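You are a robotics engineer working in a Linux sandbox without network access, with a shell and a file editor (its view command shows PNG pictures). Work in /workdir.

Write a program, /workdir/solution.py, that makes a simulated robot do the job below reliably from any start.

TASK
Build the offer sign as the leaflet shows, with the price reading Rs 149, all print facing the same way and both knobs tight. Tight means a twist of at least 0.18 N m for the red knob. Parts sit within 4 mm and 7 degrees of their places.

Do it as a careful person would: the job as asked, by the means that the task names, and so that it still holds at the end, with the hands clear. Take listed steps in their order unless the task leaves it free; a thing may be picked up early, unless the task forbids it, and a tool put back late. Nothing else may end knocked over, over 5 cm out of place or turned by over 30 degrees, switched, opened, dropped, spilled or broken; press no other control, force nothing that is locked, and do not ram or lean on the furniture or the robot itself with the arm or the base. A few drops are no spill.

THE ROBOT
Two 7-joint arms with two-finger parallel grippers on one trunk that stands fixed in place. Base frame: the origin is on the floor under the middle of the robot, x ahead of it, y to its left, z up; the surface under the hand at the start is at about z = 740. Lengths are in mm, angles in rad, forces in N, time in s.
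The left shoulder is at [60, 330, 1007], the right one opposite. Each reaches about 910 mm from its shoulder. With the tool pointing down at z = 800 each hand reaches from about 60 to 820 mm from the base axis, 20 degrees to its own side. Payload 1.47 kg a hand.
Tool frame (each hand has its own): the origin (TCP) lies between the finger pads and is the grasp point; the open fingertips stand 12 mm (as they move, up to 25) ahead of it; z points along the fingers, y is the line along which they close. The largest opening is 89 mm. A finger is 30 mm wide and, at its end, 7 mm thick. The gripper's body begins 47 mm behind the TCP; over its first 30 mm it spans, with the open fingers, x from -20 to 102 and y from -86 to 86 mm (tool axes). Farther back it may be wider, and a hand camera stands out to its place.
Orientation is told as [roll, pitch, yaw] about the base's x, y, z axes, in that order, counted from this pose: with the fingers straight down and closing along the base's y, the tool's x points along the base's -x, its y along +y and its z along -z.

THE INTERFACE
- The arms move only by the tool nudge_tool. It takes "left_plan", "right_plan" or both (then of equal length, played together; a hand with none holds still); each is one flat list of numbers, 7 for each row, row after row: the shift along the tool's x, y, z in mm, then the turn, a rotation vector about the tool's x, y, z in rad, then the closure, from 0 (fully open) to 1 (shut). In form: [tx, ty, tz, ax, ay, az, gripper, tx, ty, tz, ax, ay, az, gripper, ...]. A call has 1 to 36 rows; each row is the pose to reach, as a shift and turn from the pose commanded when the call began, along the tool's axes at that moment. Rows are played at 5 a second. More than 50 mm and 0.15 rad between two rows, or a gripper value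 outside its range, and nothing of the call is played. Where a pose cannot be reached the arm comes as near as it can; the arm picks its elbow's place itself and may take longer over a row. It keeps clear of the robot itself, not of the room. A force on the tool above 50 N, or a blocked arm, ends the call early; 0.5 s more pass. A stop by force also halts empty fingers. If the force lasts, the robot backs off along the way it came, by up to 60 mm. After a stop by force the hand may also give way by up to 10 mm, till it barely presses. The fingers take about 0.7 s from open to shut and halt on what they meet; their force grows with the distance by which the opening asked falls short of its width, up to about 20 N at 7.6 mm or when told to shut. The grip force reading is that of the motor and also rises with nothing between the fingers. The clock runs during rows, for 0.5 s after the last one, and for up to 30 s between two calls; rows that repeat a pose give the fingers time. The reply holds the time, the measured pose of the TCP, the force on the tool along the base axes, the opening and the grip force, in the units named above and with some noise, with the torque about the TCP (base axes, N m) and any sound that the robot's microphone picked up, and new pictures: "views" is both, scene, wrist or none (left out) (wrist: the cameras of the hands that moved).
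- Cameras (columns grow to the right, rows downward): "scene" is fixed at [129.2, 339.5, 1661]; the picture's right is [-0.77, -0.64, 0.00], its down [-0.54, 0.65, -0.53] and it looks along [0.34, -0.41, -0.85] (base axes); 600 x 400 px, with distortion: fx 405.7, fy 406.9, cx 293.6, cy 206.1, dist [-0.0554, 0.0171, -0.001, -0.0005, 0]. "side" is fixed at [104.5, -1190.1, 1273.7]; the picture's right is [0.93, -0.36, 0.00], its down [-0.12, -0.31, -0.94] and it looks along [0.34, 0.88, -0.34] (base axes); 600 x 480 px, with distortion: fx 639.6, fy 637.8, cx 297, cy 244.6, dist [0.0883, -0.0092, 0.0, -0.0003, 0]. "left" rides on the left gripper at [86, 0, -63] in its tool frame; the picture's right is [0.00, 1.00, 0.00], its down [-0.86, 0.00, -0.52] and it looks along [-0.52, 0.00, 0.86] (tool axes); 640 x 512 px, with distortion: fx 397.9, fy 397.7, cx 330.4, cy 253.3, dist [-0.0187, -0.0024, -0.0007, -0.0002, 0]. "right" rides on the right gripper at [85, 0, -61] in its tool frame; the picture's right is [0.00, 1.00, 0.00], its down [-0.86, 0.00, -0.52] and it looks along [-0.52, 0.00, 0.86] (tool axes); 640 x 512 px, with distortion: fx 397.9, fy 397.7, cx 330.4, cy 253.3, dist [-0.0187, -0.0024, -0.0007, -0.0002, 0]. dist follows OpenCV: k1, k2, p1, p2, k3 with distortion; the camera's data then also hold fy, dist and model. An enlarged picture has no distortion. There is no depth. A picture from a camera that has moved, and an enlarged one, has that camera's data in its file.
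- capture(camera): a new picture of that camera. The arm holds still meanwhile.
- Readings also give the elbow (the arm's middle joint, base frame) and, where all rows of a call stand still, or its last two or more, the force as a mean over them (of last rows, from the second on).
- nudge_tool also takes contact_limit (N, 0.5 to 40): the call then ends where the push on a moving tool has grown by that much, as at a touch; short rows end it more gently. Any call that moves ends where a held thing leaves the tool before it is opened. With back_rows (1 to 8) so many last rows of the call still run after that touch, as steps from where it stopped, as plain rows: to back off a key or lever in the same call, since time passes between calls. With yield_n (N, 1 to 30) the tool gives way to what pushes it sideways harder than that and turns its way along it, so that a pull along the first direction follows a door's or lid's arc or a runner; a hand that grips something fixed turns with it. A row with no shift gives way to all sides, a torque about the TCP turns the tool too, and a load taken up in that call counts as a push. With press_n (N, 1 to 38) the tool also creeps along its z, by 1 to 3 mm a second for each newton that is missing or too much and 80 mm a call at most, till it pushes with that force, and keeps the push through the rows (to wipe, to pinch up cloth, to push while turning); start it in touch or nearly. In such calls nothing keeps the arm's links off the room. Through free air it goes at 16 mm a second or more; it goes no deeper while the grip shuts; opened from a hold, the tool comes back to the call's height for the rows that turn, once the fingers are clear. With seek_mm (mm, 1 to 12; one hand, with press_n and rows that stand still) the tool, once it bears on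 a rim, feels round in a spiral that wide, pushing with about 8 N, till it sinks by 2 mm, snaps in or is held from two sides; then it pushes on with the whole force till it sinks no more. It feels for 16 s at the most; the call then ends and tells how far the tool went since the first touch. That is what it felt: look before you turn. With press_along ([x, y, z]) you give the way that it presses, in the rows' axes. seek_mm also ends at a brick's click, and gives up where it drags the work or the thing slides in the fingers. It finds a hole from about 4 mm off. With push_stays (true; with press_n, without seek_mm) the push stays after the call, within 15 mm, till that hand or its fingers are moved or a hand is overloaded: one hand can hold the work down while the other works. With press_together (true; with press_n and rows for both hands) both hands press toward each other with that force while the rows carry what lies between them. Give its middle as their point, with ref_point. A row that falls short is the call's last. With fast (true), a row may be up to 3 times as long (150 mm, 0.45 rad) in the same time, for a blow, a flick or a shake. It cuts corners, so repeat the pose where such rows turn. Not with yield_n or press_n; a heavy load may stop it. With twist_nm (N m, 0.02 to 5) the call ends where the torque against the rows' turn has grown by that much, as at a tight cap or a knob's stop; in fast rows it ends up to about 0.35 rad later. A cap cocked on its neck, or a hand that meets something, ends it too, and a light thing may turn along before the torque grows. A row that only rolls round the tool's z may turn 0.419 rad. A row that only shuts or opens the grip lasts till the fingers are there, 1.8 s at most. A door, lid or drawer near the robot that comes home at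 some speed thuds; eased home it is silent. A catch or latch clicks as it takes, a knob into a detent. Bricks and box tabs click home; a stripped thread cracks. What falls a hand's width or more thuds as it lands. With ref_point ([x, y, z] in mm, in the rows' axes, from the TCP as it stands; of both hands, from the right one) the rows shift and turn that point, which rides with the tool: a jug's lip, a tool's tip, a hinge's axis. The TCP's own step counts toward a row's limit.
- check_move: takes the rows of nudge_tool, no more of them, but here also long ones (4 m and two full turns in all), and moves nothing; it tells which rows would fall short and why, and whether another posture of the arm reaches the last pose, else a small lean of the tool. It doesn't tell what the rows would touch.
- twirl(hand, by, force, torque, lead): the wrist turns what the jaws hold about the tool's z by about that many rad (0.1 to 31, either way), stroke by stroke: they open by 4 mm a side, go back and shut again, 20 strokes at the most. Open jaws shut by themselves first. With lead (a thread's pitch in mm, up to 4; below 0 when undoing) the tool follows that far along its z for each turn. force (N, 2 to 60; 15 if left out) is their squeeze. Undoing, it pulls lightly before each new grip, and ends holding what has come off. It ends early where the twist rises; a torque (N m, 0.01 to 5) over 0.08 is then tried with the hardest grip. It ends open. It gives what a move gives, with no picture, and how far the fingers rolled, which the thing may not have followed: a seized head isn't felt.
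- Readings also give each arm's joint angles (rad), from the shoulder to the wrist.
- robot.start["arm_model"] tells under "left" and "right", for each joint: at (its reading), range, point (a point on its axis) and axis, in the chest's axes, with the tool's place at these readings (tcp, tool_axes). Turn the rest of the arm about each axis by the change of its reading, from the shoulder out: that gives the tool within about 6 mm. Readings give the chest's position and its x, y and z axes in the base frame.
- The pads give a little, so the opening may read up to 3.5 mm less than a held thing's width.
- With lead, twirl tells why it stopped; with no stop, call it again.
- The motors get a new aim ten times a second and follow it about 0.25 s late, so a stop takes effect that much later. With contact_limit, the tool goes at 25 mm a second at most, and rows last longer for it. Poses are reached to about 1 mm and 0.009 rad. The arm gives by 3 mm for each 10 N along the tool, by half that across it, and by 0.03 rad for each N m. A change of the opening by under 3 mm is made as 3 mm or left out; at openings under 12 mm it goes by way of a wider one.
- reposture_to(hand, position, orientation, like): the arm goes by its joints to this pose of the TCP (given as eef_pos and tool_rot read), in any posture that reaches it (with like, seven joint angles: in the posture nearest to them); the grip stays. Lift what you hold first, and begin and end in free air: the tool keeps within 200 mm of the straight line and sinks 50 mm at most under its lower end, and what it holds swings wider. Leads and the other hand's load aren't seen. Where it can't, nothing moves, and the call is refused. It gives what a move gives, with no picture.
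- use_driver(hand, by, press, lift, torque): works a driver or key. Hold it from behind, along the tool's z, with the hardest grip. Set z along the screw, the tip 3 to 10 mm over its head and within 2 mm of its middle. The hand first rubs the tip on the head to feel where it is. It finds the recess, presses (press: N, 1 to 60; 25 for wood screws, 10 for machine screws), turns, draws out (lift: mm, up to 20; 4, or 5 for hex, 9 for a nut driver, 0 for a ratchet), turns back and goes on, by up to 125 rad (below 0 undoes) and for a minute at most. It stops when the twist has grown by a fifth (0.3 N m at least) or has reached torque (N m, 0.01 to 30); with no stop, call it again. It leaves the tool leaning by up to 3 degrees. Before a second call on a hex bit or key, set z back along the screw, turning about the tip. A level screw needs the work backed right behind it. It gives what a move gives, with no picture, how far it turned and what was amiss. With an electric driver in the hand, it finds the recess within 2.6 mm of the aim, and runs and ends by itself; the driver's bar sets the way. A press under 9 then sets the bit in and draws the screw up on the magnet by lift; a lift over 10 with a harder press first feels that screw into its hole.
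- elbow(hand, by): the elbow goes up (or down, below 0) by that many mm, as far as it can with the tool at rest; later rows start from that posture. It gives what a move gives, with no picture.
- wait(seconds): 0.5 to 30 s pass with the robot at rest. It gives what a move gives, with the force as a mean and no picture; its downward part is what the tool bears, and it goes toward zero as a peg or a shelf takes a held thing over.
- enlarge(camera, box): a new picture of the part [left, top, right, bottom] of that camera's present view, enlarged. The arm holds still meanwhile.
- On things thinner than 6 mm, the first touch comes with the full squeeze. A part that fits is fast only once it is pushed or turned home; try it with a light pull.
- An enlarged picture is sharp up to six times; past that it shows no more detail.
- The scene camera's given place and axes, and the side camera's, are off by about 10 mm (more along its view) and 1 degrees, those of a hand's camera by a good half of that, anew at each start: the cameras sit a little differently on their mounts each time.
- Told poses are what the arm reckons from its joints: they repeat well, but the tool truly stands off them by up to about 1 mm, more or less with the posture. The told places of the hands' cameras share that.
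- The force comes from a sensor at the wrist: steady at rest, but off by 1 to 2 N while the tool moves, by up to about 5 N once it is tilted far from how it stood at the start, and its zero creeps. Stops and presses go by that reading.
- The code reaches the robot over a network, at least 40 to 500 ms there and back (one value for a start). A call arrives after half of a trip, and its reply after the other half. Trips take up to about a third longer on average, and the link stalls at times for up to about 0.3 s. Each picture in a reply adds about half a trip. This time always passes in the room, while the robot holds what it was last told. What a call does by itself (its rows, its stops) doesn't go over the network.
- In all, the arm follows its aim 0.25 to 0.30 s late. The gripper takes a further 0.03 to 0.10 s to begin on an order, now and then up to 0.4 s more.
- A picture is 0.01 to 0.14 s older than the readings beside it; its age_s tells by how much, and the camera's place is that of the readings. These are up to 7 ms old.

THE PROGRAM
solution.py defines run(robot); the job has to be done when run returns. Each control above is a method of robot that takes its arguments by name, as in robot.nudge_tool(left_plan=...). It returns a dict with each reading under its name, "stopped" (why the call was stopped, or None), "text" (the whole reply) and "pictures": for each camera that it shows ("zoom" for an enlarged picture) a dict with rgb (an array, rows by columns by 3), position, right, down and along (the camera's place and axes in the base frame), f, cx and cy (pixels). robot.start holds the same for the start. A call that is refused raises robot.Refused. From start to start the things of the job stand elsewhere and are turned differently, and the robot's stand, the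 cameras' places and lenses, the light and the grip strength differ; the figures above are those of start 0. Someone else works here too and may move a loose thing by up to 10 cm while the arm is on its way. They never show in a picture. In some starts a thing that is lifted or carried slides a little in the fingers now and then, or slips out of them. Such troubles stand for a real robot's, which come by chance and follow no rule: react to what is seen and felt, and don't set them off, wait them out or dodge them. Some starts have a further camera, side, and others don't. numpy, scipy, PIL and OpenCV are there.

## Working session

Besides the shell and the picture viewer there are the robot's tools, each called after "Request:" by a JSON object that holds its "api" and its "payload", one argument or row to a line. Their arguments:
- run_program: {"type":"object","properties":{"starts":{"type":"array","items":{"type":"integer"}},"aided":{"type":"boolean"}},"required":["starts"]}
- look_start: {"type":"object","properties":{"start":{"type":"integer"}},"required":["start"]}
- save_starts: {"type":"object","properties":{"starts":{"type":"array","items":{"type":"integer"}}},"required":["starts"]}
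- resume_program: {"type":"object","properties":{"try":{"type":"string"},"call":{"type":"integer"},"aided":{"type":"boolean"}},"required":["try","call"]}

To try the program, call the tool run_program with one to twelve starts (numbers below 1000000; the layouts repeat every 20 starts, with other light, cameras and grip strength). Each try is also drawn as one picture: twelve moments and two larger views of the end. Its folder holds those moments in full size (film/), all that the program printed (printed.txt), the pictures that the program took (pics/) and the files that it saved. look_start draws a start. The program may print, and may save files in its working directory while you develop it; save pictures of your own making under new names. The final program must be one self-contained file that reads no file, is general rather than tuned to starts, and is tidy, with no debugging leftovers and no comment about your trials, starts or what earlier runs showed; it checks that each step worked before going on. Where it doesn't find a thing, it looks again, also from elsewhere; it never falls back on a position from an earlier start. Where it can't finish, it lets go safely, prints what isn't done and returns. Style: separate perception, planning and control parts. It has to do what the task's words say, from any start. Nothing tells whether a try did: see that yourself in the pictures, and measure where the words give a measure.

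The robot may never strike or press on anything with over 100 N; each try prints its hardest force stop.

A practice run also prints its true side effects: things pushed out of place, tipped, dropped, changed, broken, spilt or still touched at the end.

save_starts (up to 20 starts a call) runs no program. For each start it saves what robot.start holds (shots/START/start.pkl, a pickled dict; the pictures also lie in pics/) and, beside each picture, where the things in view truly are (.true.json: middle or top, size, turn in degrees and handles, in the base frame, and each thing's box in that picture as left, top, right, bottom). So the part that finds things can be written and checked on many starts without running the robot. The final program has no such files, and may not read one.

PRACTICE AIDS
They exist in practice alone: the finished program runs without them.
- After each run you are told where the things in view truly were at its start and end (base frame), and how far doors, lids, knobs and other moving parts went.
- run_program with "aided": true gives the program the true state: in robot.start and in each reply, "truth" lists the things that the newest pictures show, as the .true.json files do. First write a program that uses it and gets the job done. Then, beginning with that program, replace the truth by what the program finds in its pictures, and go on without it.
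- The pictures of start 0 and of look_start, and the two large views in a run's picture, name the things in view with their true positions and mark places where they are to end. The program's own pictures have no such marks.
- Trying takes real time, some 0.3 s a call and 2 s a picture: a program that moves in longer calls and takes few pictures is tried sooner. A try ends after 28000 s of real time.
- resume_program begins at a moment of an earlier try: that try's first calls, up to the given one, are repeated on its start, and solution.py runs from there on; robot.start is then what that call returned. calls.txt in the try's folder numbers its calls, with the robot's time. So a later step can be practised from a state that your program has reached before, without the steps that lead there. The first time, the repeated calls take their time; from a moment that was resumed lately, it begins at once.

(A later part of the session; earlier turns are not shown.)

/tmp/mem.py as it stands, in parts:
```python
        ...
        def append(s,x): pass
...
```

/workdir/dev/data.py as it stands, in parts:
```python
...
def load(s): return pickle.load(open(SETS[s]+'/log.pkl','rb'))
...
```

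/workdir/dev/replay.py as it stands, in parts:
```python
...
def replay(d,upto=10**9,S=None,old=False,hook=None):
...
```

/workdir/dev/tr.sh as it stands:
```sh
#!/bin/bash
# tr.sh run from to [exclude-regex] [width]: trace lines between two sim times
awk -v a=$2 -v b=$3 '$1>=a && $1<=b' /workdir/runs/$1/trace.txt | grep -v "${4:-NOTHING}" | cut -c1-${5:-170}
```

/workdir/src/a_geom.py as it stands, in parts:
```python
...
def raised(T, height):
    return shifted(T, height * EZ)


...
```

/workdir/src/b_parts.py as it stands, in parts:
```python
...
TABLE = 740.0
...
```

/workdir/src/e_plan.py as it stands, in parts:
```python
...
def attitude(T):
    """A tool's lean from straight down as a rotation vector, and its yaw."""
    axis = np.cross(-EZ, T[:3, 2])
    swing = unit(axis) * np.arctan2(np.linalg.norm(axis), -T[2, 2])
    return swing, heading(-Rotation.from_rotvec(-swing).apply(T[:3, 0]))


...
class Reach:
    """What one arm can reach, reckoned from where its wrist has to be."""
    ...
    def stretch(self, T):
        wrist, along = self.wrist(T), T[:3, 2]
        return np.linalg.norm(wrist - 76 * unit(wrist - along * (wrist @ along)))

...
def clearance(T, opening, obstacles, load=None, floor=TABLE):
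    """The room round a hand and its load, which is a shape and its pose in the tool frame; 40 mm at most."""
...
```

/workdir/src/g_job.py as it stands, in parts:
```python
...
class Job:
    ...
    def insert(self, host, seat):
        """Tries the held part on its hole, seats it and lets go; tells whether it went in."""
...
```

```bash
cd /workdir; cat src/f_control.py; cat dev/replay.py; dev/tr.sh 042_start110 880 945 NOTHING 190 | head -60
```

```text
from e_plan import *

# =============================================================================
# Control: one arm
# =============================================================================


class Setback(Exception):
    """A step didn't go as planned."""


class Arm:
    """One arm with its gripper and camera, and the part that it holds."""

    def __init__(self, robot, hand, readings):
        self.robot, self.hand, self.readings = robot, hand, readings
        self.side = 1 if hand == "left" else -1
        shoulder = np.array(readings["arm_model"][hand]["point"][0]) @ np.array(readings["chest axes"])
        self.reach = Reach(readings["chest position"] + shoulder)
        self.camera = Camera(readings["pictures"][hand], self.tool)
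        self.aim, self.closure = self.tool, 0.0
        self.load = self.grip = self.width = self.release = None

    def reading(self, name):
        return np.array(self.readings[f"{self.hand}_{name}"])

    @property
    def tool(self):
        return pose(self.reading("eef_pos"), Rotation.from_euler("xyz", self.reading("tool_rot")).as_matrix() @ TOOL_DOWN)

    @property
    def opening(self):
        return float(np.clip(self.reading("gripper_width"), 0, OPEN))

    @property
    def empty(self):
        return self.opening < 0.3

    @property
    def firm(self):
        """Whether the fingers still hold the part by the faces on which they closed."""
        return abs(self.opening - self.width) < 3

    @property
    def pads(self):
        """A frame between the pads, with y along their closing and z as nearly downward as can be."""
        tool = self.tool @ pose((0, 0, fingertip(self.opening) - 12))
        return pose(tool[:3, 3], np.c_[np.cross(tool[:3, 1], approach(tool)), tool[:3, 1], approach(tool)])

    @property
    def twist(self):
        return 180 + self.side * np.degrees(self.reading("joint angles")[6])

    @property
    def cargo(self):
        return self.load and (self.load.shape, self.grip)

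    @property
    def grasp(self):
        return Grasp(inverse(self.grip), inverse(self.grip), self.opening, self.release)

    def call(self, control, **arguments):
        try:
            reply = getattr(self.robot, control)(**arguments)
        except self.robot.Refused as refusal:
            raise Setback(f"{control} was refused: {refusal}") from refusal
        self.readings.update(reply)
        return reply

    def play(self, poses, closures=None, **options):
        """Plays poses as rows, and returns why the arm stopped early, or None."""
        closures = closures or [self.closure] * len(poses)
        for first in range(0, len(poses), 18):
            batch = list(zip(poses, closures))[first:first + 18]
            rows = [np.r_[difference(inverse(self.aim) @ T, np.eye(4)), closure] for T, closure in batch]
            reply = self.call("nudge_tool", **{f"{self.hand}_plan": np.ravel(rows).tolist()}, **options)
            self.aim, self.closure = batch[-1]
            short = "out of reach" in reply["text"] and np.any(np.greater(gap(self.tool, self.aim), (3, 1.5)))
            stopped = reply["stopped"] or ("out of reach" if short else None)
            if stopped:
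                self.aim = self.tool
            if self.load:
                self.load.pose = self.tool @ self.grip
            if stopped:
                return stopped
        return None

    def line(self, goal, step=ROW_SHIFT, **options):
        return self.play([*between(self.aim, goal, step), goal], **options)

    def glide(self, poses):
        """Plays poses through free air, and learns how the arm comes to rest off its aim."""
        stopped = self.play(poses)
        if stopped:
            raise Setback(f"the {self.hand} arm stopped: {stopped}")
        self.aim = stepped(self.aim, 0.4 * difference(self.tool, self.aim))

    def shift_to(self, goal, step=ROW_SHIFT):
        self.glide([*between(self.aim, goal, step), goal])

    def travel(self, goal, obstacles, opening=None):
        """Goes to a pose by a clear route; empty fingers take the opening on the way."""
        if self.load or opening is None:
            opening = self.opening
        poses = route(self.reach, self.aim, self.twist, goal, max(opening, self.opening), obstacles, self.cargo)
        if poses is None:
            raise Setback(f"there is no clear way for the {self.hand} hand")
        if not self.load:
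            self.closure = 1 - opening / OPEN
        self.glide(poses or [goal])

    def set_fingers(self, opening):
        self.play([self.aim], [1 - opening / OPEN])

    def hold(self, part, grip, release):
        self.load, self.grip, self.width, self.release = part, grip, self.opening, release

    def let_go(self, opening=None):
        self.load = None
        self.set_fingers(opening or self.release)

    def wrench(self):
        """The mean force and torque on the resting tool."""
        self.call("wait", seconds=0.5)
        return np.r_[self.reading("wrist_force"), self.reading("wrist_torque")]

    def look(self):
        self.call("wait", seconds=0.5)
        picture = self.call("capture", camera=self.hand)["pictures"][self.hand]
        return View(picture, self.camera, self.tool, self.opening, self.load)

    def raise_elbow(self):
        self.call("elbow", hand=self.hand, by=150)
        self.aim = self.tool

    @property
    def plain_joints(self):
        """Roughly, the joint angles of the plain elbow-up posture at the present pose."""
        bearing = np.radians(heading(self.reach.wrist(self.tool)))
        return self.reading("joint angles") * (0, 0, 0, 1, 0, 0, 1) + (-self.side * bearing, 0, 0, 0, 0, 1.4, 0)

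    @property
    def contortion(self):
        return np.abs(self.reading("joint angles") - self.plain_joints)[[0, 2, 4]].max()

    def unwind(self):
        try:
            self.call("reposture_to", hand=self.hand, position=self.reading("eef_pos").tolist(),
                      orientation=self.reading("tool_rot").tolist(), like=self.plain_joints.tolist())
        except Setback:
            self.raise_elbow()
        self.aim = self.tool
"""replay(run, upto, old): runs the current src (or the run's own sol.py) against recorded replies; returns the module."""
import os,sys,pickle,glob,re,cv2,numpy as np
os.environ['REPLAY']='1'
class End(BaseException): pass
def load_ns(text=None):
    text=text or '\n\n'.join(re.sub(r'^from [a-z]_\w+ import \*\n+','',open(f).read()) for f in sorted(glob.glob('/workdir/src/[a-z]_*.py')))+'\n\nexec(open("/workdir/dev/trace.py").read())\n'
    name='sol_%d'%os.getpid(); open('/tmp/%s.py'%name,'w').write(text); sys.dont_write_bytecode=True
    sys.path.insert(0,'/tmp'); sys.modules.pop(name,None); import importlib; importlib.invalidate_caches(); S=__import__(name); os.remove('/tmp/%s.py'%name); return S
def replay(d,upto=10**9,S=None,old=False,hook=None):
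    if not os.path.isdir(d): d=sorted(glob.glob('/workdir/runs/*'+d))[-1]
    start,log=pickle.load(open(d+'/rec.pkl','rb')); S=S or load_ns(old and open(d+'/sol.py').read())
    if hook: hook(S)
    class R:
        class Refused(Exception): pass
        i=0
        def __getattr__(s,n):
            def c(**k):
                if s.i>=min(upto,len(log)): raise End
                m,_,q=log[s.i]; s.i+=1
                if m!=n: print('diverged at',s.i,m,n); raise End
                return {**q,'pictures':{a:{**p,'rgb':cv2.imdecode(p['rgb'],1)} for a,p in q['pictures'].items()}}
            return c
    r=R(); r.start=start; S.job=S.Job(S._Rec(r))
    try: S.job.build()
    except End: pass
    except S.Unfinished as e: print('unfinished',e)
    return S
def load_snap(clock,S=None):
    S=S or load_ns(); u=S._Unp(open('/workdir/dev/snaps/%s.pkl'%clock,'rb')); u.robot=None
    where,state=u.load(); job=S.Job.__new__(S.Job); job.__dict__.update(state); return S,job
  883 #482 p73  = wrench [0.1, 0.9, -0.3, 0.17, 0.09, 0.01] at [417.2, -107.5, 931.0] w27.7
  890 #485 p73  = wrench [0.9, 1.0, -0.3, 0.16, 0.12, 0.02] at [416.6, -107.8, 930.5] w27.7
  896 #487 p73  >> nudge_tool {'twist_nm': 0.12} stopped in row 3 (right hand): the torque grew by the amount asked; the commanded pose is now the measured one
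  900 #490 p73  = wrench [0.8, -0.4, -0.7, 0.03, 0.07, 0.08] at [422.5, -114.1, 930.5] w28.1
  902 #492 p73  = wrench [0.9, 0.3, -0.6, 0.03, 0.11, 0.14] at [421.8, -114.1, 930.4] w28.1
  904 #494 p73  = wrench [0.8, 0.2, -0.5, 0.06, 0.14, 0.15] at [421.7, -113.9, 930.3] w28.1
  906 #496 p73  = wrench [1.0, 0.4, -0.6, 0.05, 0.07, 0.17] at [421.2, -113.8, 930.2] w28.1
  908 #498 p73  = wrench [0.4, 0.4, -0.5, 0.04, 0.12, 0.21] at [421.1, -113.7, 930.2] w28.1
  910 #500 p73  = wrench [1.3, -0.1, -0.7, 0.04, 0.09, 0.23] at [420.3, -113.2, 930.4] w28.1
  912 #502 p73  = wrench [0.1, 0.2, -0.3, 0.04, 0.11, 0.22] at [420.1, -113.1, 930.4] w28.1
  914 #504 p73  = wrench [-0.4, 0.2, -0.7, 0.03, 0.07, 0.21] at [419.8, -112.9, 930.4] w28.1
  918 #507 p73  = wrench [0.6, -0.1, -0.6, 0.03, 0.11, 0.13] at [422.1, -114.8, 930.5] w26.6
  920 #509 p73  = wrench [-0.1, -0.1, -0.6, 0.04, 0.09, 0.2] at [421.8, -114.6, 930.8] w26.6
  922 #511 p73  = wrench [0.1, 0.2, -0.7, 0.02, 0.11, 0.26] at [421.3, -114.3, 930.8] w26.6
  925 #513 p73  = wrench [-0.5, 0.3, -0.7, 0.03, 0.1, 0.27] at [421.2, -114.0, 930.5] w26.6
  926 #514 p73  = set_fingers 36 -> 36.0 0.1N
  927 #515 p73 install knob top rail [100.0,0,16.2]
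  927 #515 p73  pick knob@[413.5, -226.8, 755.4] y0 l0 G([0, 0, 32] a[0.0, 0.0, -1.0] w27)
  927 #515 p73   !! Setback there is no clear way for the right hand
  927 #515 p73 recover
  931 #517 p73  = set_fingers 48 -> 47.9 0.2N
  932 #518 p73 install knob top rail [100.0,0,16.2]
  932 #518 p73  pick knob@[413.5, -226.8, 755.4] y0 l0 G([0, 0, 32] a[0.0, 0.0, -1.0] w27)
  932 #518 p73   !! Setback there is no clear way for the right hand
  932 #518 p73 recover
  936 #520 p73  = set_fingers 50 -> 50.8 0.0N
  937 #521 p73 install knob top rail [100.0,0,16.2]
  937 #521 p73  pick knob@[413.5, -226.8, 755.4] y0 l0 G([0, 0, 32] a[0.0, 0.0, -1.0] w27)
  937 #521 p73   !! Setback there is no clear way for the right hand
  937 #521 p73 recover
  940 #523 p73  = set_fingers 51 -> 50.8 0.1N
  941 #524 p73 install knob top rail [100.0,0,16.2]
  941 #524 p73  pick knob@[413.5, -226.8, 755.4] y0 l0 G([0, 0, 32] a[0.0, 0.0, -1.0] w27)
  941 #524 p73   !! Setback there is no clear way for the right hand
  941 #524 p73 recover
  944 #526 p73  = set_fingers 51 -> 50.8 0.1N
```

```bash
cd /workdir; cat > /tmp/r110.py <<'E'
import sys; sys.path.insert(0,'/workdir/dev')
from replay import *
import pickle
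cap=[]
def hook(S):
    old=S.route
    def route(*a):
        r=old(*a)
        if r is None:
            cap.append(a)
            pickle.dump([(x[0].shoulder,)+tuple(x[1:6]) for x in cap],open('/tmp/route110.pkl','wb'))
        return r
    S.route=route
S=replay('042_start110',520,old=True,hook=hook)
print(len(cap))
E
OMP_NUM_THREADS=1 python /tmp/r110.py 2>&1 | tail -3; cat src/a_geom.py | sed -n 1,203p
```

```text
927s pick !! there is no clear way for the right hand
932s pick !! there is no clear way for the right hand
2
import copy
import itertools
from contextlib import suppress
from dataclasses import dataclass, field
from functools import cached_property

import cv2
import numpy as np
from scipy.linalg import expm
from scipy.ndimage import gaussian_filter1d
from scipy.optimize import least_squares
from scipy.spatial.transform import Rotation

# =============================================================================
# Geometry
# =============================================================================

EX, EY, EZ = np.eye(3)
TOOL_DOWN = np.diag([-1.0, 1.0, -1.0])


def unit(v):
    v = np.asarray(v, float)
    return v / np.maximum(np.linalg.norm(v, axis=-1, keepdims=True), 1e-12)


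def turn(axis, degrees):
    return Rotation.from_rotvec(unit(axis) * np.radians(degrees)).as_matrix()


def pose(position=(0, 0, 0), rotation=np.eye(3)):
    T = np.eye(4)
    T[:3, :3], T[:3, 3] = rotation, position
    return T


def inverse(T):
    return pose(-T[:3, :3].T @ T[:3, 3], T[:3, :3].T)


def apply(T, points):
    return np.asarray(points, float) @ T[:3, :3].T + T[:3, 3]


def shifted(T, by):
    return pose(T[:3, 3] + by, T[:3, :3])


def raised(T, height):
    return shifted(T, height * EZ)


def stepped(T, step):
    """T after a small shift and a turn about its own origin, both in its parent's axes."""
    return pose(T[:3, 3] + step[:3], Rotation.from_rotvec(step[3:]).as_matrix() @ T[:3, :3])


def difference(T, reference):
    """The step that takes reference to T."""
    spin = Rotation.from_matrix(T[:3, :3] @ reference[:3, :3].T).as_rotvec()
    return np.r_[T[:3, 3] - reference[:3, 3], spin]


def twisted(T, twist):
    """T after a screw motion that is given about the base frame's origin."""
    generator = np.zeros((4, 4))
    generator[:3, :3], generator[:3, 3] = np.cross(np.eye(3), twist[3:]), twist[:3]
    return expm(generator) @ T


def spread(frame, shifts, turns):
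    """Six twists that span an uncertainty of so many mm and degrees along a frame's axes."""
    axes, sizes = frame[:3, :3], np.r_[np.ones(3) * shifts, np.ones(3) * np.radians(turns)]
    return np.block([[axes, np.cross(frame[:3, 3], axes.T).T], [np.zeros((3, 3)), axes]]) * sizes


def gap(A, B):
    """Distance in mm and angle in degrees between two poses."""
    step = difference(A, B)
    return np.linalg.norm(step[:3]), np.degrees(np.linalg.norm(step[3:]))


def heading(vector):
    return np.degrees(np.arctan2(vector[1], vector[0]))


def lean(T):
    """Angle in degrees between a pose's z axis and the vertical."""
    return np.degrees(np.arccos(np.clip(T[2, 2], -1, 1)))


def wrap(degrees):
    return (degrees + 180) % 360 - 180


class Shape:
    """A rigid thing as boxes that hide and collide, and edges that show in pictures.

    A thing that isn't of one tone has marks instead: a tone and the points that show it.
    """

    def __init__(self, tone, symmetry=1):
        self.tone, self.symmetry = tone, symmetry
        self.boxes = np.zeros((0, 2, 3))
        self.edges = np.zeros((0, 13))
        self.marks = None

    def edge(self, a, b, normal, other=None, radius=0.0):
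        """An edge between the faces with these normals, or a line on one face."""
        a, b = np.asarray(a, float), np.asarray(b, float)
        count = max(1, int(round(np.linalg.norm(b - a))))
        points = a + (np.arange(count)[:, None] + 0.5) / count * (b - a)
        rest = np.r_[unit(b - a), normal, normal if other is None else other, radius]
        self.edges = np.vstack([self.edges, np.c_[points, np.tile(rest, (count, 1))]])

    def solid(self, low, high):
        self.boxes = np.concatenate([self.boxes, [[low, high]]])

    def box(self, low, high, radius=0.0):
        """A solid box with its twelve, possibly rounded, edges."""
        self.solid(low, high)
        ends = np.array([low, high], float) + [[radius], [-radius]]
        for k, i, j in ((0, 1, 2), (1, 2, 0), (2, 0, 1)):
            for side_i, side_j in itertools.product((0, 1), repeat=2):
                a, b = ends.copy()
                a[i] = b[i] = ends[side_i, i]
                a[j] = b[j] = ends[side_j, j]
                self.edge(a, b, np.eye(3)[i] * (2 * side_i - 1), np.eye(3)[j] * (2 * side_j - 1), radius)

    def block(self, length, width, bottom, top, radius=0.0, x=0.0):
        self.box((x - length / 2, -width / 2, bottom), (x + length / 2, width / 2, top), radius)

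    def outline(self, corners, normal):
        for a, b in zip(corners, np.roll(corners, -1, axis=0)):
            self.edge(a, b, normal)

    def rectangle(self, x, y, z, length, width, up=1):
        corners = [(x + i * length / 2, y + j * width / 2, z) for i, j in ((-1, -1), (1, -1), (1, 1), (-1, 1))]
        self.outline(corners, up * EZ)

    def circle(self, x, z, radius, up=1):
        angles = np.linspace(0, 2 * np.pi, 24, endpoint=False)
        self.outline([(x + radius * np.cos(a), radius * np.sin(a), z) for a in angles], up * EZ)

    def prism(self, sides, radius, bottom, top):
        """An upright regular prism with a corner on the x axis."""
        rays = [turn(EZ, 180 * k / sides) @ EX for k in range(2 * sides + 1)]
        for k in range(0, 2 * sides, 2):
            a, b, face = radius * rays[k], radius * rays[k + 2], rays[k + 1]
            self.edge(a + top * EZ, b + top * EZ, face, EZ)
            self.edge(a + bottom * EZ, b + bottom * EZ, face, -EZ)
            self.edge(a + bottom * EZ, a + top * EZ, face, turn(EZ, -360 / sides) @ face)

    def rod(self, radius, bottom, top):
        """The two flanks of an upright cylinder."""
        for normal in (EX, EY, -EX, -EY):
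            self.edge(bottom * EZ, top * EZ, normal, np.cross(EZ, normal), -radius)

    @cached_property
    def corners(self):
        return box_corners(self.boxes).reshape(-1, 3)

    @cached_property
    def core(self):
        """Points that lie well inside."""
        return np.vstack([lattice(low + np.minimum(3, (high - low) / 2), high - np.minimum(3, (high - low) / 2), 10)
                          for low, high in self.boxes])

    @cached_property
    def skin(self):
        """Points all over the surface."""
        clouds = [(lattice(low, high, 7), low, high) for low, high in self.boxes]
        return np.vstack([cloud[((cloud == low) | (cloud == high)).any(axis=1)] for cloud, low, high in clouds])

    @cached_property
    def middle(self):
        return (self.boxes.min(axis=(0, 1)) + self.boxes.max(axis=(0, 1))) / 2


def lattice(low, high, spacing):
    """Evenly spread points that fill a box."""
    lines = [np.linspace(a, b, int(np.ceil((b - a) / spacing)) + 1) for a, b in zip(low, high)]
    return np.stack(np.meshgrid(*lines, indexing="ij"), axis=-1).reshape(-1, len(lines))


def box_corners(boxes):
    return boxes[:, np.array(list(itertools.product((0, 1), repeat=3))), [0, 1, 2]]


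def hidden(points, eye, boxes, shrink):
    """Which of the points the boxes hide from the eye."""
    low, high = boxes[:, 0] + shrink, boxes[:, 1] - shrink
    rays = points - eye
    slope = 1 / np.where(np.abs(rays) < 1e-9, 1e-9, rays)[:, None]
    near, far = (low - eye) * slope, (high - eye) * slope
    enter, leave = np.minimum(near, far).max(axis=2), np.maximum(near, far).min(axis=2)
    return ((enter < leave) & (enter < 1) & (leave > 0)).any(axis=1)


def distance(points, boxes):
    """The least distance from the points to the boxes, along the boxes' axes; below zero inside."""
    outside = np.maximum(boxes[:, 0] - points[:, None], points[:, None] - boxes[:, 1])
    return outside.max(axis=2).min(initial=np.inf)
```

```bash
cd /workdir; cat src/d_find.py
```

```text
from c_vision import *

# =============================================================================
# Perception: the foot, and the cameras' places on the hands
# =============================================================================


def level(T, height=TABLE):
    """The upright pose at T's place and heading."""
    return pose((*T[:2, 3], height), turn(EZ, heading(T[:3, 0])))


def foot_sightings(view, others=()):
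    """Fits of the foot to one picture, wherever it shows a yellow label on a dark plate."""
    dark, found = tone_slice([view], "dark", TABLE + PLATE_TOP), []
    for place, yaw in rectangles(tone_slice([view], "yellow", TABLE + PLATE_TOP), 131, 19, 0.25, 4):
        for angle in (yaw, yaw + 180):
            T = pose((*place, TABLE), turn(EZ, angle)) @ pose((0, -LABEL_Y, 0))
            plate = apply(T, np.mgrid[-100:101:20, -15:41:14, 0:1].reshape(3, -1).T)
            if map_values(dark, plate).mean() > 0.45:
                body = Body("foot", T)
                result = fit(body, [view], spread(body.centred, (6, 6, 12), (1, 1, 3)), others)
                if result.support > 0.6 and abs(result.pose[2, 3] - TABLE) < 25 and lean(result.pose) < 4:
                    found.append((view, result))
    return found


def agreeing(sightings):
    """The best-supported group of sightings that put the foot in one place."""
    groups = [[other for other in sightings if np.all(np.less(gap(other[1].pose, one.pose), (32, 6)))]
              for _, one in sightings]
    return max(groups, key=lambda group: sum(result.support ** 4 for _, result in group), default=[])


def jaw_sighting(views):
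    """A fit of the open fingers, which stay sharp in the mean of one camera's pictures."""
    view = copy.copy(views[0])
    view.image, view.screens = np.mean([other.image for other in views], axis=0), []
    return view, fit(Body("jaws", view.tool), [view], spread(view.tool, 5, 0.5), rounds=(1.0, 0.6, 0.25))


def calibrate(camera, sightings, views):
    """Works out how a camera really sits on its hand, from sightings of the foot and of its own fingers.

    Returns the foot's pose, or None if the views disagree.
    """
    def record(view, result):
        frame = spread(result.pose, 1, np.degrees(1))
        doubt = np.linalg.inv(frame.T @ result.information @ frame + np.diag([1e-3] * 3 + [100] * 3))
        doubt += np.diag([0.3] * 3 + [0.001] * 3) ** 2
        return view, inverse(view.pose) @ result.pose, np.linalg.cholesky(np.linalg.inv(doubt)).T

    def miss(x, anchor, view, seen, weight):
        return weight @ difference(inverse(anchor) @ view.told @ stepped(np.eye(4), x[:6]) @ seen, np.eye(4))

    def misfit(x):
        return np.concatenate([*(miss(x, stepped(guess, x[6:]), *entry) for entry in records),
                               *(miss(x, entry[0].tool, *entry) for entry in jaws),
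                               x / ([10] * 3 + [0.02] * 3 + [50, 50, 1, 0.002, 0.002, 0.2])])

    records = [record(*sighting) for sighting in sightings]
    jaws = [record(view, result) for view, result in [jaw_sighting(views)] if result.shares[0] > 0.85]
    while len(records) >= 3:
        guess = level(records[-1][0].told @ records[-1][1])
        x = least_squares(misfit, np.zeros(12), loss="soft_l1", f_scale=2, x_scale=([1] * 3 + [0.003] * 3) * 2).x
        misses = np.linalg.norm(misfit(x).reshape(-1, 6), axis=1)[:len(records)]
        if misses.max() < 6:
            camera.error = stepped(np.eye(4), x[:6])
            return level(stepped(guess, x[6:]))
        del records[misses.argmax()]
    return None


# =============================================================================
# Perception: finding loose parts
# =============================================================================

ROLLS = [turn(EX, angle) for angle in (0, 40, -40, 90, -90, 180)]
UPENDED = pose((0, 0, 76), turn(EY, 180))
FLAT = [turn(EZ, way) @ turn(EX, 90 - rise) for way in (90, -90) for rise in (0, 30)]
# For each kind: the tone, height, length and width of what shows from above, and the attitudes that show so.
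OUTLINES = {
    "price rail": [("red", 16, 226, 26, ROLLS)],
    "top rail": [("black", 16, 226, 26, ROLLS)],
    "knob": [("red", 16, 25, 25, [np.eye(3), turn(EX, 180)]),
             ("red", 22, 26, 14, [turn(EX, 90), turn(EX, -90)])],
    "block": [("white", 65, 38, 20, [np.eye(3), turn(EX, 180)]),
              ("white", 20, 58, 38, FLAT),
              ("white", 37, 58, 20, [turn(EY, 90), turn(EY, -90)])],
    "post": [("white", 58, 20, 20, [turn(EZ, yaw) for yaw in (0, 30, 60)]),
             ("white", 14, 140, 12, [turn(EY, 93), turn(EY, -93)])],
    "poster": [("yellow", 45, 150, 14, [np.eye(3), turn(EZ, 180)])],
}


def resting(shape, rotation, place, floor):
    """The pose in which a shape with this attitude has its middle over the place and rests on the floor."""
    middle = rotation @ shape.middle
    return pose((*(place[:2] - middle[:2]), floor - (shape.corners @ rotation[2]).min()), rotation)


def best_views(body, views, others, count):
    """The views that show most of a body, and largest."""
    points, merits = apply(body.pose, body.shape.core), []
    for view in views:
        inside = view.project(points)[1] & (body.kind != "poster" or faces(view, body.pose))
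        share = (inside & ~view.hides(points, others, body)).mean() if inside.any() else 0
        merits.append((share > 0.3) * share ** 2 / np.linalg.norm(body.middle - view.pose[:3, 3]))
    return [views[k] for k in np.argsort(merits)[::-1][:count] if merits[k] > 0]


def rests(body, others, table):
    """Whether a body lies on the table, or may lie on a tray or on another body; on its head it needs a flat floor."""
    under = table.raised + sum(map(footprint, others))
    borne = map_values(under, apply(body.pose, body.shape.skin)).any()
    return -4 < body.bottom - TABLE < (6 if not borne else 12 if body.pose[2, 2] < -0.9 else 30)


def best_guess(guesses, views, others, table):
    """Fits each guess roughly and the better ones closely, and returns the best that rests on something."""
    def merit(pair):
        return pair[0].evidence + 4 * pair[0].pose[2, 2]

    kind = guesses[0].kind
    views = max((best_views(guess, views, others, 4) for guess in guesses[:2]), key=len)
    if len(views) < 2:
        return None
    turns = np.array((12, 4, 4) if "rail" in kind else (3, 1, 5) if kind == "poster" else (10, 10, 10))
    for shifts, share, rounds, keep in ((5, 1, (1.0,), 3), (2, 0.4, (1.0, 0.35), 1)):
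        fits = [(fit(guess, views, spread(guess.centred, shifts, share * turns), others, rounds), guess.shape)
                for guess in guesses]
        guesses = [Body(kind, result.pose, shape, views, result.support)
                   for result, shape in sorted(fits, key=merit, reverse=True)]
        guesses = [guess for guess in guesses if guess.support > 0.3 and rests(guess, others, table)][:keep]
        if guesses and kind == "block":
            poses = [guesses[0].pose, guesses[0].pose @ UPENDED]
            guesses += [Body(kind, max(poses, key=lambda T: T[2, 2]), SHAPES[text]) for text in ("1", "Rs")]
            guesses += [Body(kind, poses[1], guesses[0].shape)] * (keep > 1)
    return guesses[0] if guesses else None


def overlaps(body, other):
    return distance(apply(inverse(other.pose) @ body.pose, body.shape.core), other.shape.boxes) < 0


def detect(kind, views, others, table):
    """All parts of a kind that the views show on the table apart from the other bodies, the surest first."""
    found = []
    for tone, height, length, width, attitudes in OUTLINES[kind]:
        known, plane = [*others, *sure(found)], tone_slice(views, tone, TABLE + height) * table.open
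        for other in known:
            if other.bottom < TABLE + height < other.top + 12 and other.kind != "foot":
                plane *= 1 - cv2.dilate(footprint(other), disc(3))
        for place, yaw in rectangles(plane, length, width, 0.25, 10):
            guesses = [Body(kind, resting(SHAPES[kind], turn(EZ, yaw) @ attitude, place, TABLE + floor))
                       for attitude in attitudes for floor in ((2, 14) if "rail" in kind and attitude[2, 2] == 1 else (5,))]
            found += filter(None, [best_guess(guesses, views, known, table)])
    kept = []
    for body in sorted(found, key=lambda body: -body.support):
        if not any(overlaps(body, other) or overlaps(other, body) for other in [*others, *kept]):
            kept.append(body)
    return kept


def sure(bodies):
    return [body for body in bodies if body.support > 0.7]


# =============================================================================
# Perception: print
# =============================================================================

HALF_TURN = pose(rotation=turn(EZ, 180))


def face_picture(body, view, others, xs, y, zs):
    """A body's front as a view shows it, or None if it is hidden, far off or seen too obliquely."""
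    x, z = np.meshgrid(xs, zs)
    points = apply(body.pose, np.stack([x, np.full(x.shape, y), z], axis=-1))
    eye = apply(inverse(body.pose), view.pose[:3, 3]) - (0, y, zs.mean())
    pixels, inside = view.project(points)
    if (-eye[1] / (eye @ eye) < 1 / 1000 or not inside.all()
            or view.hides(points[2:-2:3, 2:-2:3].reshape(-1, 3), others, body).mean() > 0.22):
        return None
    return sample(view.image, pixels)


def glyph(text):
    """A block's face at one pixel to the mm."""
    half = BLOCK_WIDTHS[text] // 2 - 2
    canvas = np.ones((53 * 4, (2 * half + 1) * 4), np.float32)
    for stroke in STROKES[text]:
        cv2.polylines(canvas, [(np.array(stroke) + (half, -12)) * 4 + 2], False, 0, 14 if text == "Rs" else 21)
    return cv2.GaussianBlur(cv2.resize(canvas, None, fx=0.25, fy=0.25, interpolation=cv2.INTER_AREA), (0, 0), 1.2)


def likeness(face, text):
    matches = cv2.matchTemplate(face, glyph(text), cv2.TM_CCOEFF_NORMED)
    return matches[:, matches.shape[1] // 2 - 4:][:, :9].max()


def read_block(body, views, others):
    """What a block's front says: a text, "" if it is blank, or None if no view tells.

    A block whose print proves to stand on its head is turned over in the mind.
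    """
    scores = []
    for view in views:
        face = face_picture(body, view, others, np.arange(-24.0, 25), -10, np.arange(9.0, 68))
        if face is not None:
            grey = np.ascontiguousarray(face[..., 1])
            ink = 1 - np.percentile(grey[15:50, 12:37], 6) / np.median(grey[15:50, 12:37].max(axis=0))
            scores.append([[(ink > 0.2) * likeness(picture, text) for picture in (grey, cv2.flip(grey, -1))]
                           for text in STROKES])
    if not scores:
        return None
    both_ways = np.array(max(scores, key=np.max))
    best = both_ways.max(axis=1)
    second, first = np.argsort(best)[-2:]
    if best[first] > 0.68 and best[first] > best[second] + 0.04:
        if both_ways[first, 1] > both_ways[first, 0] + 0.06:
            body.pose = body.pose @ UPENDED
        return list(STROKES)[first]
    return "" if best[first] < 0.45 else None


def read_rail(body, views, others):
    """The rail's name if stars show on its front, "" if that is plain, or None if no view tells."""
    strengths = []
    for view in views:
        face = face_picture(body, view, others, np.arange(-75.0, 76), -13, np.arange(3.0, 13))
        if face is not None and np.median(tone_map(face, view.camera.table_colour, "red")) > 0.5:
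            line = gaussian_filter1d(chroma(face)[0][2:-2].mean(axis=0), 2)
            strengths.append(np.median(line[STARS + 75] - (line[STARS + 63] + line[STARS + 87]) / 2))
    return None if not strengths else "price rail" if max(strengths) > 0.08 else ""


# =============================================================================
# Perception: the table and what else stands on it
# =============================================================================


def disc(radius):
    return cv2.getStructuringElement(cv2.MORPH_ELLIPSE, (2 * int(radius / CELL) + 1,) * 2)


def footprint(body):
    """The map cells under a body."""
    mask = np.zeros(GRID.shape[:2], np.uint8)
    cells = (apply(body.pose, body.shape.corners)[:, :2] - GRID[0, 0]) / CELL + 0.5
    return cv2.fillConvexPoly(mask, cv2.convexHull(cells[:, ::-1].astype(np.int32)), 1)


def patches(mask, least):
    """The outlines of a mask's patches that cover at least so many square mm."""
    outlines = cv2.findContours(mask.astype(np.uint8), cv2.RETR_EXTERNAL, cv2.CHAIN_APPROX_SIMPLE)[0]
    return [outline for outline in outlines if cv2.contourArea(outline) * CELL ** 2 > least]


class Table:
    """Maps of the table: where it is bare, where parts may lie, its trays, and the clutter on it."""

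    def __init__(self, views, foot):
        plain, wood = tone_slice(views, "table", TABLE), tone_slice(views, "wood", TABLE + 10)
        cores = patches(cv2.morphologyEx(np.uint8(plain > 0.25), cv2.MORPH_OPEN, disc(12)), 1e4)
        top = cv2.fillConvexPoly(np.zeros(plain.shape, np.uint8), cv2.convexHull(np.vstack(cores)), 1)
        self.bare = top & (cv2.dilate(footprint(foot), disc(8)) | (plain > 0.04))
        self.trays = []
        for outline in patches(cv2.morphologyEx(np.uint8(wood > 0.16), cv2.MORPH_OPEN, disc(3)) & top, 1.5e4):
            (column, row), (length, width), angle = cv2.minAreaRect(outline)
            place = pose((*(GRID[0, 0] + CELL * np.array([row, column])), TABLE), turn(EZ, 90 - angle))
            self.trays.append(Body("tray", place, tray_shape(CELL * length, CELL * width)))
        self.raised = sum(map(footprint, self.trays), np.zeros_like(top))
        seen = sum(layer(view, view.clear(), TABLE) for view in views) > 0.5
        clutter = np.maximum.accumulate(top, axis=0) & seen & (self.bare + self.raised == 0)
        clutter = cv2.morphologyEx(cv2.morphologyEx(clutter, cv2.MORPH_CLOSE, disc(6)), cv2.MORPH_OPEN, disc(30))
        self.open = top & (cv2.dilate(clutter, disc(25)) == 0)
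        clouds = []
        for height in np.arange(TABLE + 20, TABLE + 340, 20):
            clutter &= cv2.morphologyEx(np.uint8(tone_slice(views, "table", height) < 0.04), cv2.MORPH_CLOSE, disc(20))
            clouds.append(np.pad(GRID[::5, ::5][clutter[::5, ::5] > 0], ((0, 0), (0, 1)), constant_values=height))
        self.clutter = np.vstack(clouds)

    def tray_under(self, part):
        trays = (tray for tray in self.trays if map_values(cv2.dilate(footprint(tray), disc(15)), part.middle))
        return next(trays, None) if part.bottom > TABLE + 2.5 else None


# =============================================================================
# Perception: what is known of the scene
# =============================================================================

# How many parts of each kind there are, and how well pictures must bear one out.
KIT = {"price rail": (1, 0.6), "top rail": (1, 0.6), "poster": (1, 0.6), "block": (6, 0.42), "post": (2, 0.55),
       "knob": (2, 0.55)}


def family(kind):
    return "block" if kind in BLOCK_WIDTHS else kind


class Scene:
    """The table, the foot with the parts that are fitted to it, and the loose parts."""

    def __init__(self):
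        self.table = self.foot = None
        self.fitted, self.loose = [], []
        self.counted = False

    def bodies(self, *apart_from):
        return [body for body in (self.foot, *self.fitted, *self.loose) if body and body not in apart_from]

    def obstacles(self, *apart_from):
        """Points of all that a hand has to keep off. Until the parts are found, a post may stand anywhere."""
        clouds = [] if self.counted else [lattice((200, -650, TABLE + 165), (900, 650, TABLE + 165), 25)]
        if self.table:
            bodies = [body for body in self.table.trays + self.bodies() if body not in apart_from]
            clouds += [self.table.clutter] + [apply(body.pose, body.shape.skin) for body in bodies]
        return np.vstack(clouds)

    def room(self, *apart_from):
        """A map of the distance to the nearest thing or edge on the table."""
        taken = sum(map(footprint, self.bodies(*apart_from)), self.table.raised)
        return CELL * cv2.distanceTransform(self.table.bare & (taken == 0), cv2.DIST_L2, 5)

    def move_sign(self, foot):
        for body in self.fitted:
            body.pose = foot @ inverse(self.foot.pose) @ body.pose
        self.foot.pose = foot

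    def move_tray(self, tray, shift):
        for body in [*(part for part in self.loose if self.table.tray_under(part) is tray), tray]:
            body.pose, body.views = shifted(body.pose, shift), []
        self.table.raised |= footprint(tray)

    def follow_sign(self, views, wider=4):
        """Updates the foot's pose from new views, and tells whether they show it."""
        result = follow(self.foot, views, self.bodies(), self.foot.centred, (2, 2, 0.3), (0.1, 0.1, 1), wider)
        if result.support > 0.5:
            self.move_sign(level(result.pose))
        return result.support > 0.5

    def follow_part(self, part, views):
        """Updates a loose part's pose from views of which the last is new, and tells whether that shows it.

        If the older views disagree, the part is taken to have slid a little on what it lies on.
        """
        result = follow(part, views, self.bodies(), part.centred, 1.5, (2, 1, 1) if "rail" in part.kind else 2, 3)
        if result.shares[-1] < 0.7:
            slid = follow(part, views[-1:], self.bodies(), pose(part.middle), (2, 2, 0.5), (0.5, 0.5, 2), 3)
            if slid.shares[0] > max(0.6, result.shares[-1] + 0.15):
                result, views = slid, views[-1:]
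        seen = result.shares[-1] > 0.45 and colour_match(part, result.pose, views[-1:], self.bodies()) > 0.45
        if seen:
            part.pose, part.views, part.support = result.pose, views, result.support
        return seen

    def is_gone(self, part, views, least=2):
        """Whether at least so many views would show a part well, and don't."""
        others = self.bodies()
        clear = best_views(part, views, others, 3)
        return len(clear) >= least and fit(part, clear, spread(part.centred, 1.5, 1.5), others, (1.0,)).support < 0.36

    def is_lacking(self, part, views):
        """Whether a fitted part has left its place. A block stands in the shade, but hides its red pocket."""
        if family(part.kind) != "block":
            return self.is_gone(part, views, 1)
        pocket = apply(part.pose, lattice((-12, -6, 11.5), (12, 6, 11.5), 3))
        reds = np.concatenate([view.tones_at("red", pocket, self.bodies(), part) for view in views])
        return reds.sum() > 0.6 * len(reds) + 5

    def take_stock(self, views):
        """Forgets the loose parts that the views show to be gone, and looks in them for the missing ones."""
        self.loose = [part for part in self.loose if not self.is_gone(part, views)]
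        for kind, (count, least) in KIT.items():
            missing = count - sum(family(body.kind) == kind for body in self.bodies())
            if missing > 0:
                for part in detect(kind, views, self.bodies(), self.table)[:missing]:
                    if part.support > least:
                        part.read = kind not in ("block", "price rail")
                        self.loose.append(part)
        self.counted = True

    def study(self, part, views):
        """Tells from the views which side of a block or the price rail is its front, and what a block says.

        A part of which only the back shows is turned round in the mind, and stays unread.
        """
        others = self.bodies(part)
        if part.kind == "block":
            better = best_guess([part], views, others, self.table)
            if better:
                part.pose, part.shape, part.views = better.pose, better.shape, better.views
        sides = [Body(part.kind, part.pose @ way, part.shape) for way in (np.eye(4), HALF_TURN)]
        prints = [(read_block if part.kind == "block" else read_rail)(side, views, others) for side in sides]
        if prints[1] and not prints[0] or prints == ["", None]:
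            sides, prints = sides[::-1], prints[::-1]
        part.pose = sides[0].pose
        if prints[0] and not prints[1]:
            part.kind, part.shape, part.read = prints[0], SHAPES[prints[0]], True
            part.pose = fit(part, part.views, spread(part.centred, 1.5, 1.5), others, (1.0,)).pose
        return prints
```

```bash
cd /workdir; cat > /tmp/r110b.py <<'E'
import sys; sys.path.insert(0,'/workdir/src')
from g_job import *
import pickle
np.set_printoptions(precision=1,suppress=True)
for sh,start,twist,goal,opening,obs in pickle.load(open('/tmp/route110.pkl','rb')):
    R=Reach(sh)
    print(start[:3,3],attitude(start),twist,R.twist(start),'->',goal[:3,3],attitude(goal),R.twist(goal),opening)
    print(' room',clearance(start,opening,obs,None,TABLE+35),clearance(goal,opening,obs,None,TABLE+35),R.stretch(start),R.stretch(goal))
    for h in range(0,200,15):
        T=raised(goal,h); print(h,round(clearance(T,opening,obs,None,TABLE+35),1),end='; ')
    print()
    for h in range(0,200,15):
        T=raised(start,h); print(h,round(clearance(T,opening,obs,None,TABLE+35),1),end='; ')
    print()
E
OMP_NUM_THREADS=1 python /tmp/r110b.py; grep -n "def hand_boxes" -A14 src/b_parts.py; grep -n "def finger_boxes" -A14 src/b_parts.py
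```

```text
[ 420.8 -114.1  985.8] (array([-0., -0.,  0.]), np.float64(-122.66334853395443)) 208.4760024180019 206.39150246744785 -> [ 413.9 -227.2  834.6] (array([ 0.,  0., -0.]), np.float64(-107.42868084118439)) 236.8486426003836 45
 room 40 1.9886938512393328 411.5219471385385 301.48178548962653
0 2.0; 15 1.9; 30 8.9; 45 23.9; 60 38.9; 75 40; 90 40; 105 40; 120 40; 135 40; 150 40; 165 40; 180 40; 195 40; 
0 40; 15 40; 30 40; 45 40; 60 40; 75 40; 90 40; 105 40; 120 40; 135 40; 150 40; 165 40; 180 40; 195 40; 
[ 420.8 -114.1 1020.7] (array([-0., -0.,  0.]), np.float64(-122.57439565818302)) 208.59059397702808 206.44912880039186 -> [ 413.9 -227.2  834.6] (array([ 0.,  0., -0.]), np.float64(-107.42868084118439)) 236.8486426003836 47.9
 room 40 1.9886938512393328 431.71967051373844 301.48178548962653
0 2.0; 15 1.9; 30 8.9; 45 23.9; 60 38.9; 75 40; 90 40; 105 40; 120 40; 135 40; 150 40; 165 40; 180 40; 195 40; 
0 40; 15 40; 30 40; 45 40; 60 40; 75 40; 90 40; 105 40; 120 40; 135 40; 150 40; 165 40; 180 40; 195 40; 
169:def hand_boxes(opening):
170-    """The whole hand with its wrist and camera, in the tool frame."""
171-    rest = [[(-38, -54, -150), (38, 54, -80)], [(-45, -45, -290), (45, 45, -150)],
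172-            [(70, -15, -94), (108, 15, -56)], [(30, -7, -130), (80, 7, -80)], [(-60, -20, -116), (-30, 20, -74)]]
173-    return np.concatenate([finger_boxes(opening), rest])
158:def finger_boxes(opening):
159-    """Both fingers with their links and the palm, in the tool frame."""
160-    half, tip = opening / 2, fingertip(opening)
161-    finger = np.array([[(-16, half, tip - 42), (16, half + 7, tip)],
162-                       [(-9, half + 7, tip - 42), (9, half + 14, tip - 6)],
163-                       [(-14, half + 1, tip - 62), (14, half + 22, tip - 42)],
164-                       [(-14, 0.6 * half, tip - 95), (14, 0.74 * half + 53.5, tip - 52)]])
165-    mirrored = np.sort(finger * (1, -1, 1), axis=1)
166-    return np.concatenate([finger, mirrored, [[(-22, -54, -80), (22, 54, -47)]]])
167-
168-
169-def hand_boxes(opening):
170-    """The whole hand with its wrist and camera, in the tool frame."""
171-    rest = [[(-38, -54, -150), (38, 54, -80)], [(-45, -45, -290), (45, 45, -150)],
172-            [(70, -15, -94), (108, 15, -56)], [(30, -7, -130), (80, 7, -80)], [(-60, -20, -116), (-30, 20, -74)]]
```

```bash
cd /workdir; dev/tr.sh 042_start135 480 860 "wrench\|set_fingers" 200 | head -90
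```

```text
  483 #268 p55   = study block@[614.4, -145.8, 779.6] y-99 l177 ['', '']
  483 #268 p55   = study block@[698.4, -310.5, 764.8] y71 l58 [None, None]
  486 #271 p56   = study block@[614.4, -145.8, 779.6] y-99 l177 ['', '']
  486 #271 p56   = study block@[698.5, -310.6, 764.5] y71 l58 [None, None]
  490 #274 p57   = study block@[614.4, -145.8, 779.6] y-99 l177 ['', '']
  490 #274 p57   = study block@[698.5, -310.1, 765.2] y71 l57 [None, '']
  490 #274 p57  read block@[698.5, -310.1, 765.2] y71 l57
  490 #274 p57   = study block@[697.9, -309.9, 764.9] y72 l56 [None, '']
  490 #274 p57  take_anyhow block@[697.9, -309.9, 764.9] y72 l56
  490 #274 p57   pick block@[697.9, -309.9, 764.9] y72 l56 G([-4, 10, 40] a[0.3, -0.8, -0.6] w30)
  495 #277 p58    follow block s0.34 c1.00 [0.34 0.54 0.41 0.24] [ 62  52  49 102] d [ 0.8 -0.2  1.1] [ 3.  -1.4  1. ]
  495 #277 p58    follow block s0.34 c1.00 [0.38] [103] d [ 1.9 -8.8 -0. ] [ 0.  -0.  -0.2]
  495 #277 p58    lose block@[697.9, -309.9, 764.9] y72 l56
  495 #277 p58     search [697.87, -309.86, 764.93]
  509 #284 p60       gone? block@[614.4, -145.8, 779.6] y-99 l177 True s0.19 c1.00 [43. 62.]
  509 #284 p60      = take_stock poster@[739.9, -248.0, 778.4] y-99 l7 s0.86 | 5@[667.7, -235.6, 781.0] y-97 l0 s0.73 | 7@[581.7, -297.8, 780.3] y-99 l0 s0.69 | knob@[530.7, -253.7, 753.3] y-5 l1 s0.8
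  509 #284 p60    !! Setback the block has moved
  509 #284 p60 recover
  515 #287 p60 install 4 price rail [19.4,0,6]
  515 #287 p60  read block@[605.6, -151.4, 779.3] y80 l1
  515 #287 p60   = study block@[605.6, -151.5, 779.4] y-99 l1 [None, None]
  519 #290 p61   = study 9@[606.5, -143.8, 782.1] y-98 l6 ['9', None]
  519 #290 p61  search [544.07, -248.18, 757.0]
  519 #290 p61   park right
  523 #291 p61    unwind
  540 #299 p63   = take_stock poster@[739.9, -248.0, 778.4] y-99 l7 s0.86 | 5@[667.7, -235.6, 781.0] y-97 l0 s0.73 | 7@[581.7, -297.8, 780.3] y-99 l0 s0.69 | knob@[530.7, -253.7, 753.3] y-5 l1 s0.81 |
  540 #299 p63  read block@[690.0, -317.7, 777.3] y89 l21
  540 #299 p63   = study block@[690.3, -316.2, 777.3] y-87 l23 [None, None]
  546 #302 p64   = study block@[692.0, -316.4, 773.4] y-87 l27 [None, None]
  554 #306 p65   = study block@[691.5, -314.2, 771.4] y97 l29 [None, None]
  560 #309 p66   = study block@[697.5, -314.4, 778.5] y112 l154 [None, '']
  560 #309 p66  take_anyhow block@[697.5, -314.4, 778.5] y112 l154
  560 #309 p66   pick block@[697.5, -314.4, 778.5] y112 l154 G([0, -10, 24] a[0.0, 0.7, 0.7] w30)
  568 #313 p67    follow block s0.32 c1.00 [0.23 0.5  0.38 0.14] [91 91 71 58] d [-0.5  0.6  0.7] [ 1.2  1.  -0.8]
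  568 #313 p67    follow block s0.10 c0.92 [0.13] [58] d [ 1.5 -1.3 -0.1] [0.  0.1 0.1]
  568 #313 p67    lose block@[697.5, -314.4, 778.5] y112 l154
  568 #313 p67     search [697.54, -314.42, 778.46]
  585 #321 p69      = take_stock poster@[739.9, -248.0, 778.4] y-99 l7 s0.86 | 5@[667.7, -235.6, 781.0] y-97 l0 s0.73 | 7@[581.7, -297.8, 780.3] y-99 l0 s0.69 | knob@[530.7, -253.7, 753.3] y-5 l1 s0.8
  585 #321 p69    !! Setback the block has moved
  585 #321 p69 recover
  591 #324 p69 install 4 price rail [19.4,0,6]
  591 #324 p69  search [544.07, -248.18, 757.0]
  603 #331 p71   = take_stock poster@[739.9, -248.0, 778.4] y-99 l7 s0.86 | 5@[667.7, -235.6, 781.0] y-97 l0 s0.73 | 7@[581.7, -297.8, 780.3] y-99 l0 s0.69 | knob@[530.7, -253.7, 753.3] y-5 l1 s0.81 |
  603 #331 p71  read block@[692.2, -318.3, 776.6] y88 l17
  603 #331 p71   = study block@[690.1, -316.7, 777.7] y-87 l22 [None, None]
  615 #335 p72   = study block@[687.7, -318.4, 777.5] y-87 l21 [None, None]
  623 #339 p73   = study block@[686.6, -319.0, 778.6] y-86 l20 [None, '']
  630 #342 p74   = study block@[687.0, -318.9, 778.3] y-86 l20 [None, '']
  630 #342 p74  take_anyhow block@[687.0, -318.9, 778.3] y-86 l20
  630 #342 p74   pick block@[687.0, -318.9, 778.3] y-86 l20 G([-4, -1, 44] a[0.3, 0.1, -0.9] w44)
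  638 #346 p75    follow block s0.31 c0.98 [0.48 0.23 0.58 0.14] [ 95  97  72 137] d [ 0.1  0.4 -0.4] [-0.8 -0.2 -0.1]
  638 #346 p75    follow block s0.12 c0.66 [0.19] [134] d [10.9 -2.9 -0. ] [ 0.1  0.  -7.9]
  638 #346 p75    lose block@[687.0, -318.9, 778.3] y-86 l20
  638 #346 p75     search [687.01, -318.85, 778.32]
  653 #353 p77      = take_stock poster@[739.9, -248.0, 778.4] y-99 l7 s0.86 | 5@[667.7, -235.6, 781.0] y-97 l0 s0.73 | 7@[581.7, -297.8, 780.3] y-99 l0 s0.69 | knob@[530.7, -253.7, 753.3] y-5 l1 s0.8
  653 #353 p77    !! Setback the block has moved
  653 #353 p77 recover
  658 #356 p77 install 4 price rail [19.4,0,6]
  658 #356 p77  search [544.07, -248.18, 757.0]
  671 #363 p79   = take_stock poster@[739.9, -248.0, 778.4] y-99 l7 s0.86 | 5@[667.7, -235.6, 781.0] y-97 l0 s0.73 | 7@[581.7, -297.8, 780.3] y-99 l0 s0.69 | knob@[530.7, -253.7, 753.3] y-5 l1 s0.81 |
  671 #363 p79  read block@[689.4, -318.2, 778.6] y89 l19
  671 #363 p79   = study block@[689.5, -316.9, 778.6] y-89 l23 [None, None]
  676 #366 p80   = study block@[690.2, -316.8, 774.8] y-86 l21 [None, None]
  684 #370 p81   = study block@[690.2, -316.8, 774.8] y-86 l21 [None, '']
  691 #374 p82   = study block@[690.2, -316.8, 774.8] y-86 l21 [None, '']
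  691 #374 p82  take_anyhow block@[690.2, -316.8, 774.8] y-86 l21
  691 #374 p82   park right
  695 #375 p82    unwind
  699 #376 p82   pick block@[690.2, -316.8, 774.8] y-86 l21 G([-4, -2, 44] a[0.3, 0.1, -0.9] w44)
  703 #379 p83    follow block s0.31 c1.00 [0.56 0.5  0.24 0.14] [ 87  63  74 137] d [-0.3  0.  -0.3] [ 0.1  0.3 -0.4]
  703 #379 p83    follow block s0.08 c0.54 [0.16] [137] d [ 0.  -2.1  0. ] [ 0.  -0.1 -0.5]
  703 #379 p83    lose block@[690.2, -316.8, 774.8] y-86 l21
  703 #379 p83     search [690.24, -316.8, 774.76]
  718 #386 p85      = take_stock poster@[739.9, -248.0, 778.4] y-99 l7 s0.86 | 5@[667.7, -235.6, 781.0] y-97 l0 s0.73 | 7@[581.7, -297.8, 780.3] y-99 l0 s0.69 | knob@[530.7, -253.7, 753.3] y-5 l1 s0.8
  718 #386 p85    !! Setback the block has moved
  718 #386 p85 recover
  724 #389 p85 install 4 price rail [19.4,0,6]
  724 #389 p85  search [544.07, -248.18, 757.0]
  736 #396 p87   = take_stock poster@[739.9, -248.0, 778.4] y-99 l7 s0.86 | 5@[667.7, -235.6, 781.0] y-97 l0 s0.73 | 7@[581.7, -297.8, 780.3] y-99 l0 s0.69 | knob@[530.7, -253.7, 753.3] y-5 l1 s0.81 |
  736 #396 p87  read block@[691.1, -318.0, 776.8] y89 l19
  736 #396 p87   = study block@[689.7, -317.0, 778.5] y-87 l22 [None, None]
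  748 #400 p88   = study block@[690.4, -317.5, 774.5] y-86 l22 [None, None]
  756 #404 p89   = study block@[694.0, -316.2, 771.4] y-82 l22 [None, '']
  764 #408 p90   = study block@[694.0, -316.2, 771.4] y-82 l22 [None, '']
  764 #408 p90  take_anyhow block@[694.0, -316.2, 771.4] y-82 l22
  764 #408 p90   pick block@[694.0, -316.2, 771.4] y-82 l22 G([-4, -2, 44] a[0.3, 0.1, -0.9] w44)
  771 #412 p91    follow block s0.40 c1.00 [0.62 0.62 0.35 0.13] [ 98  74  74 110] d [ 0.4  6.3 -6.9] [-9.6  0.7 -3.9]
  771 #412 p91    follow block s0.11 c0.92 [0.13] [110] d [14.6 -3.  -0.1] [-0.   0.1 -2.5]
  771 #412 p91    lose block@[694.0, -316.2, 771.4] y-82 l22
  771 #412 p91     search [694.01, -316.16, 771.41]
```

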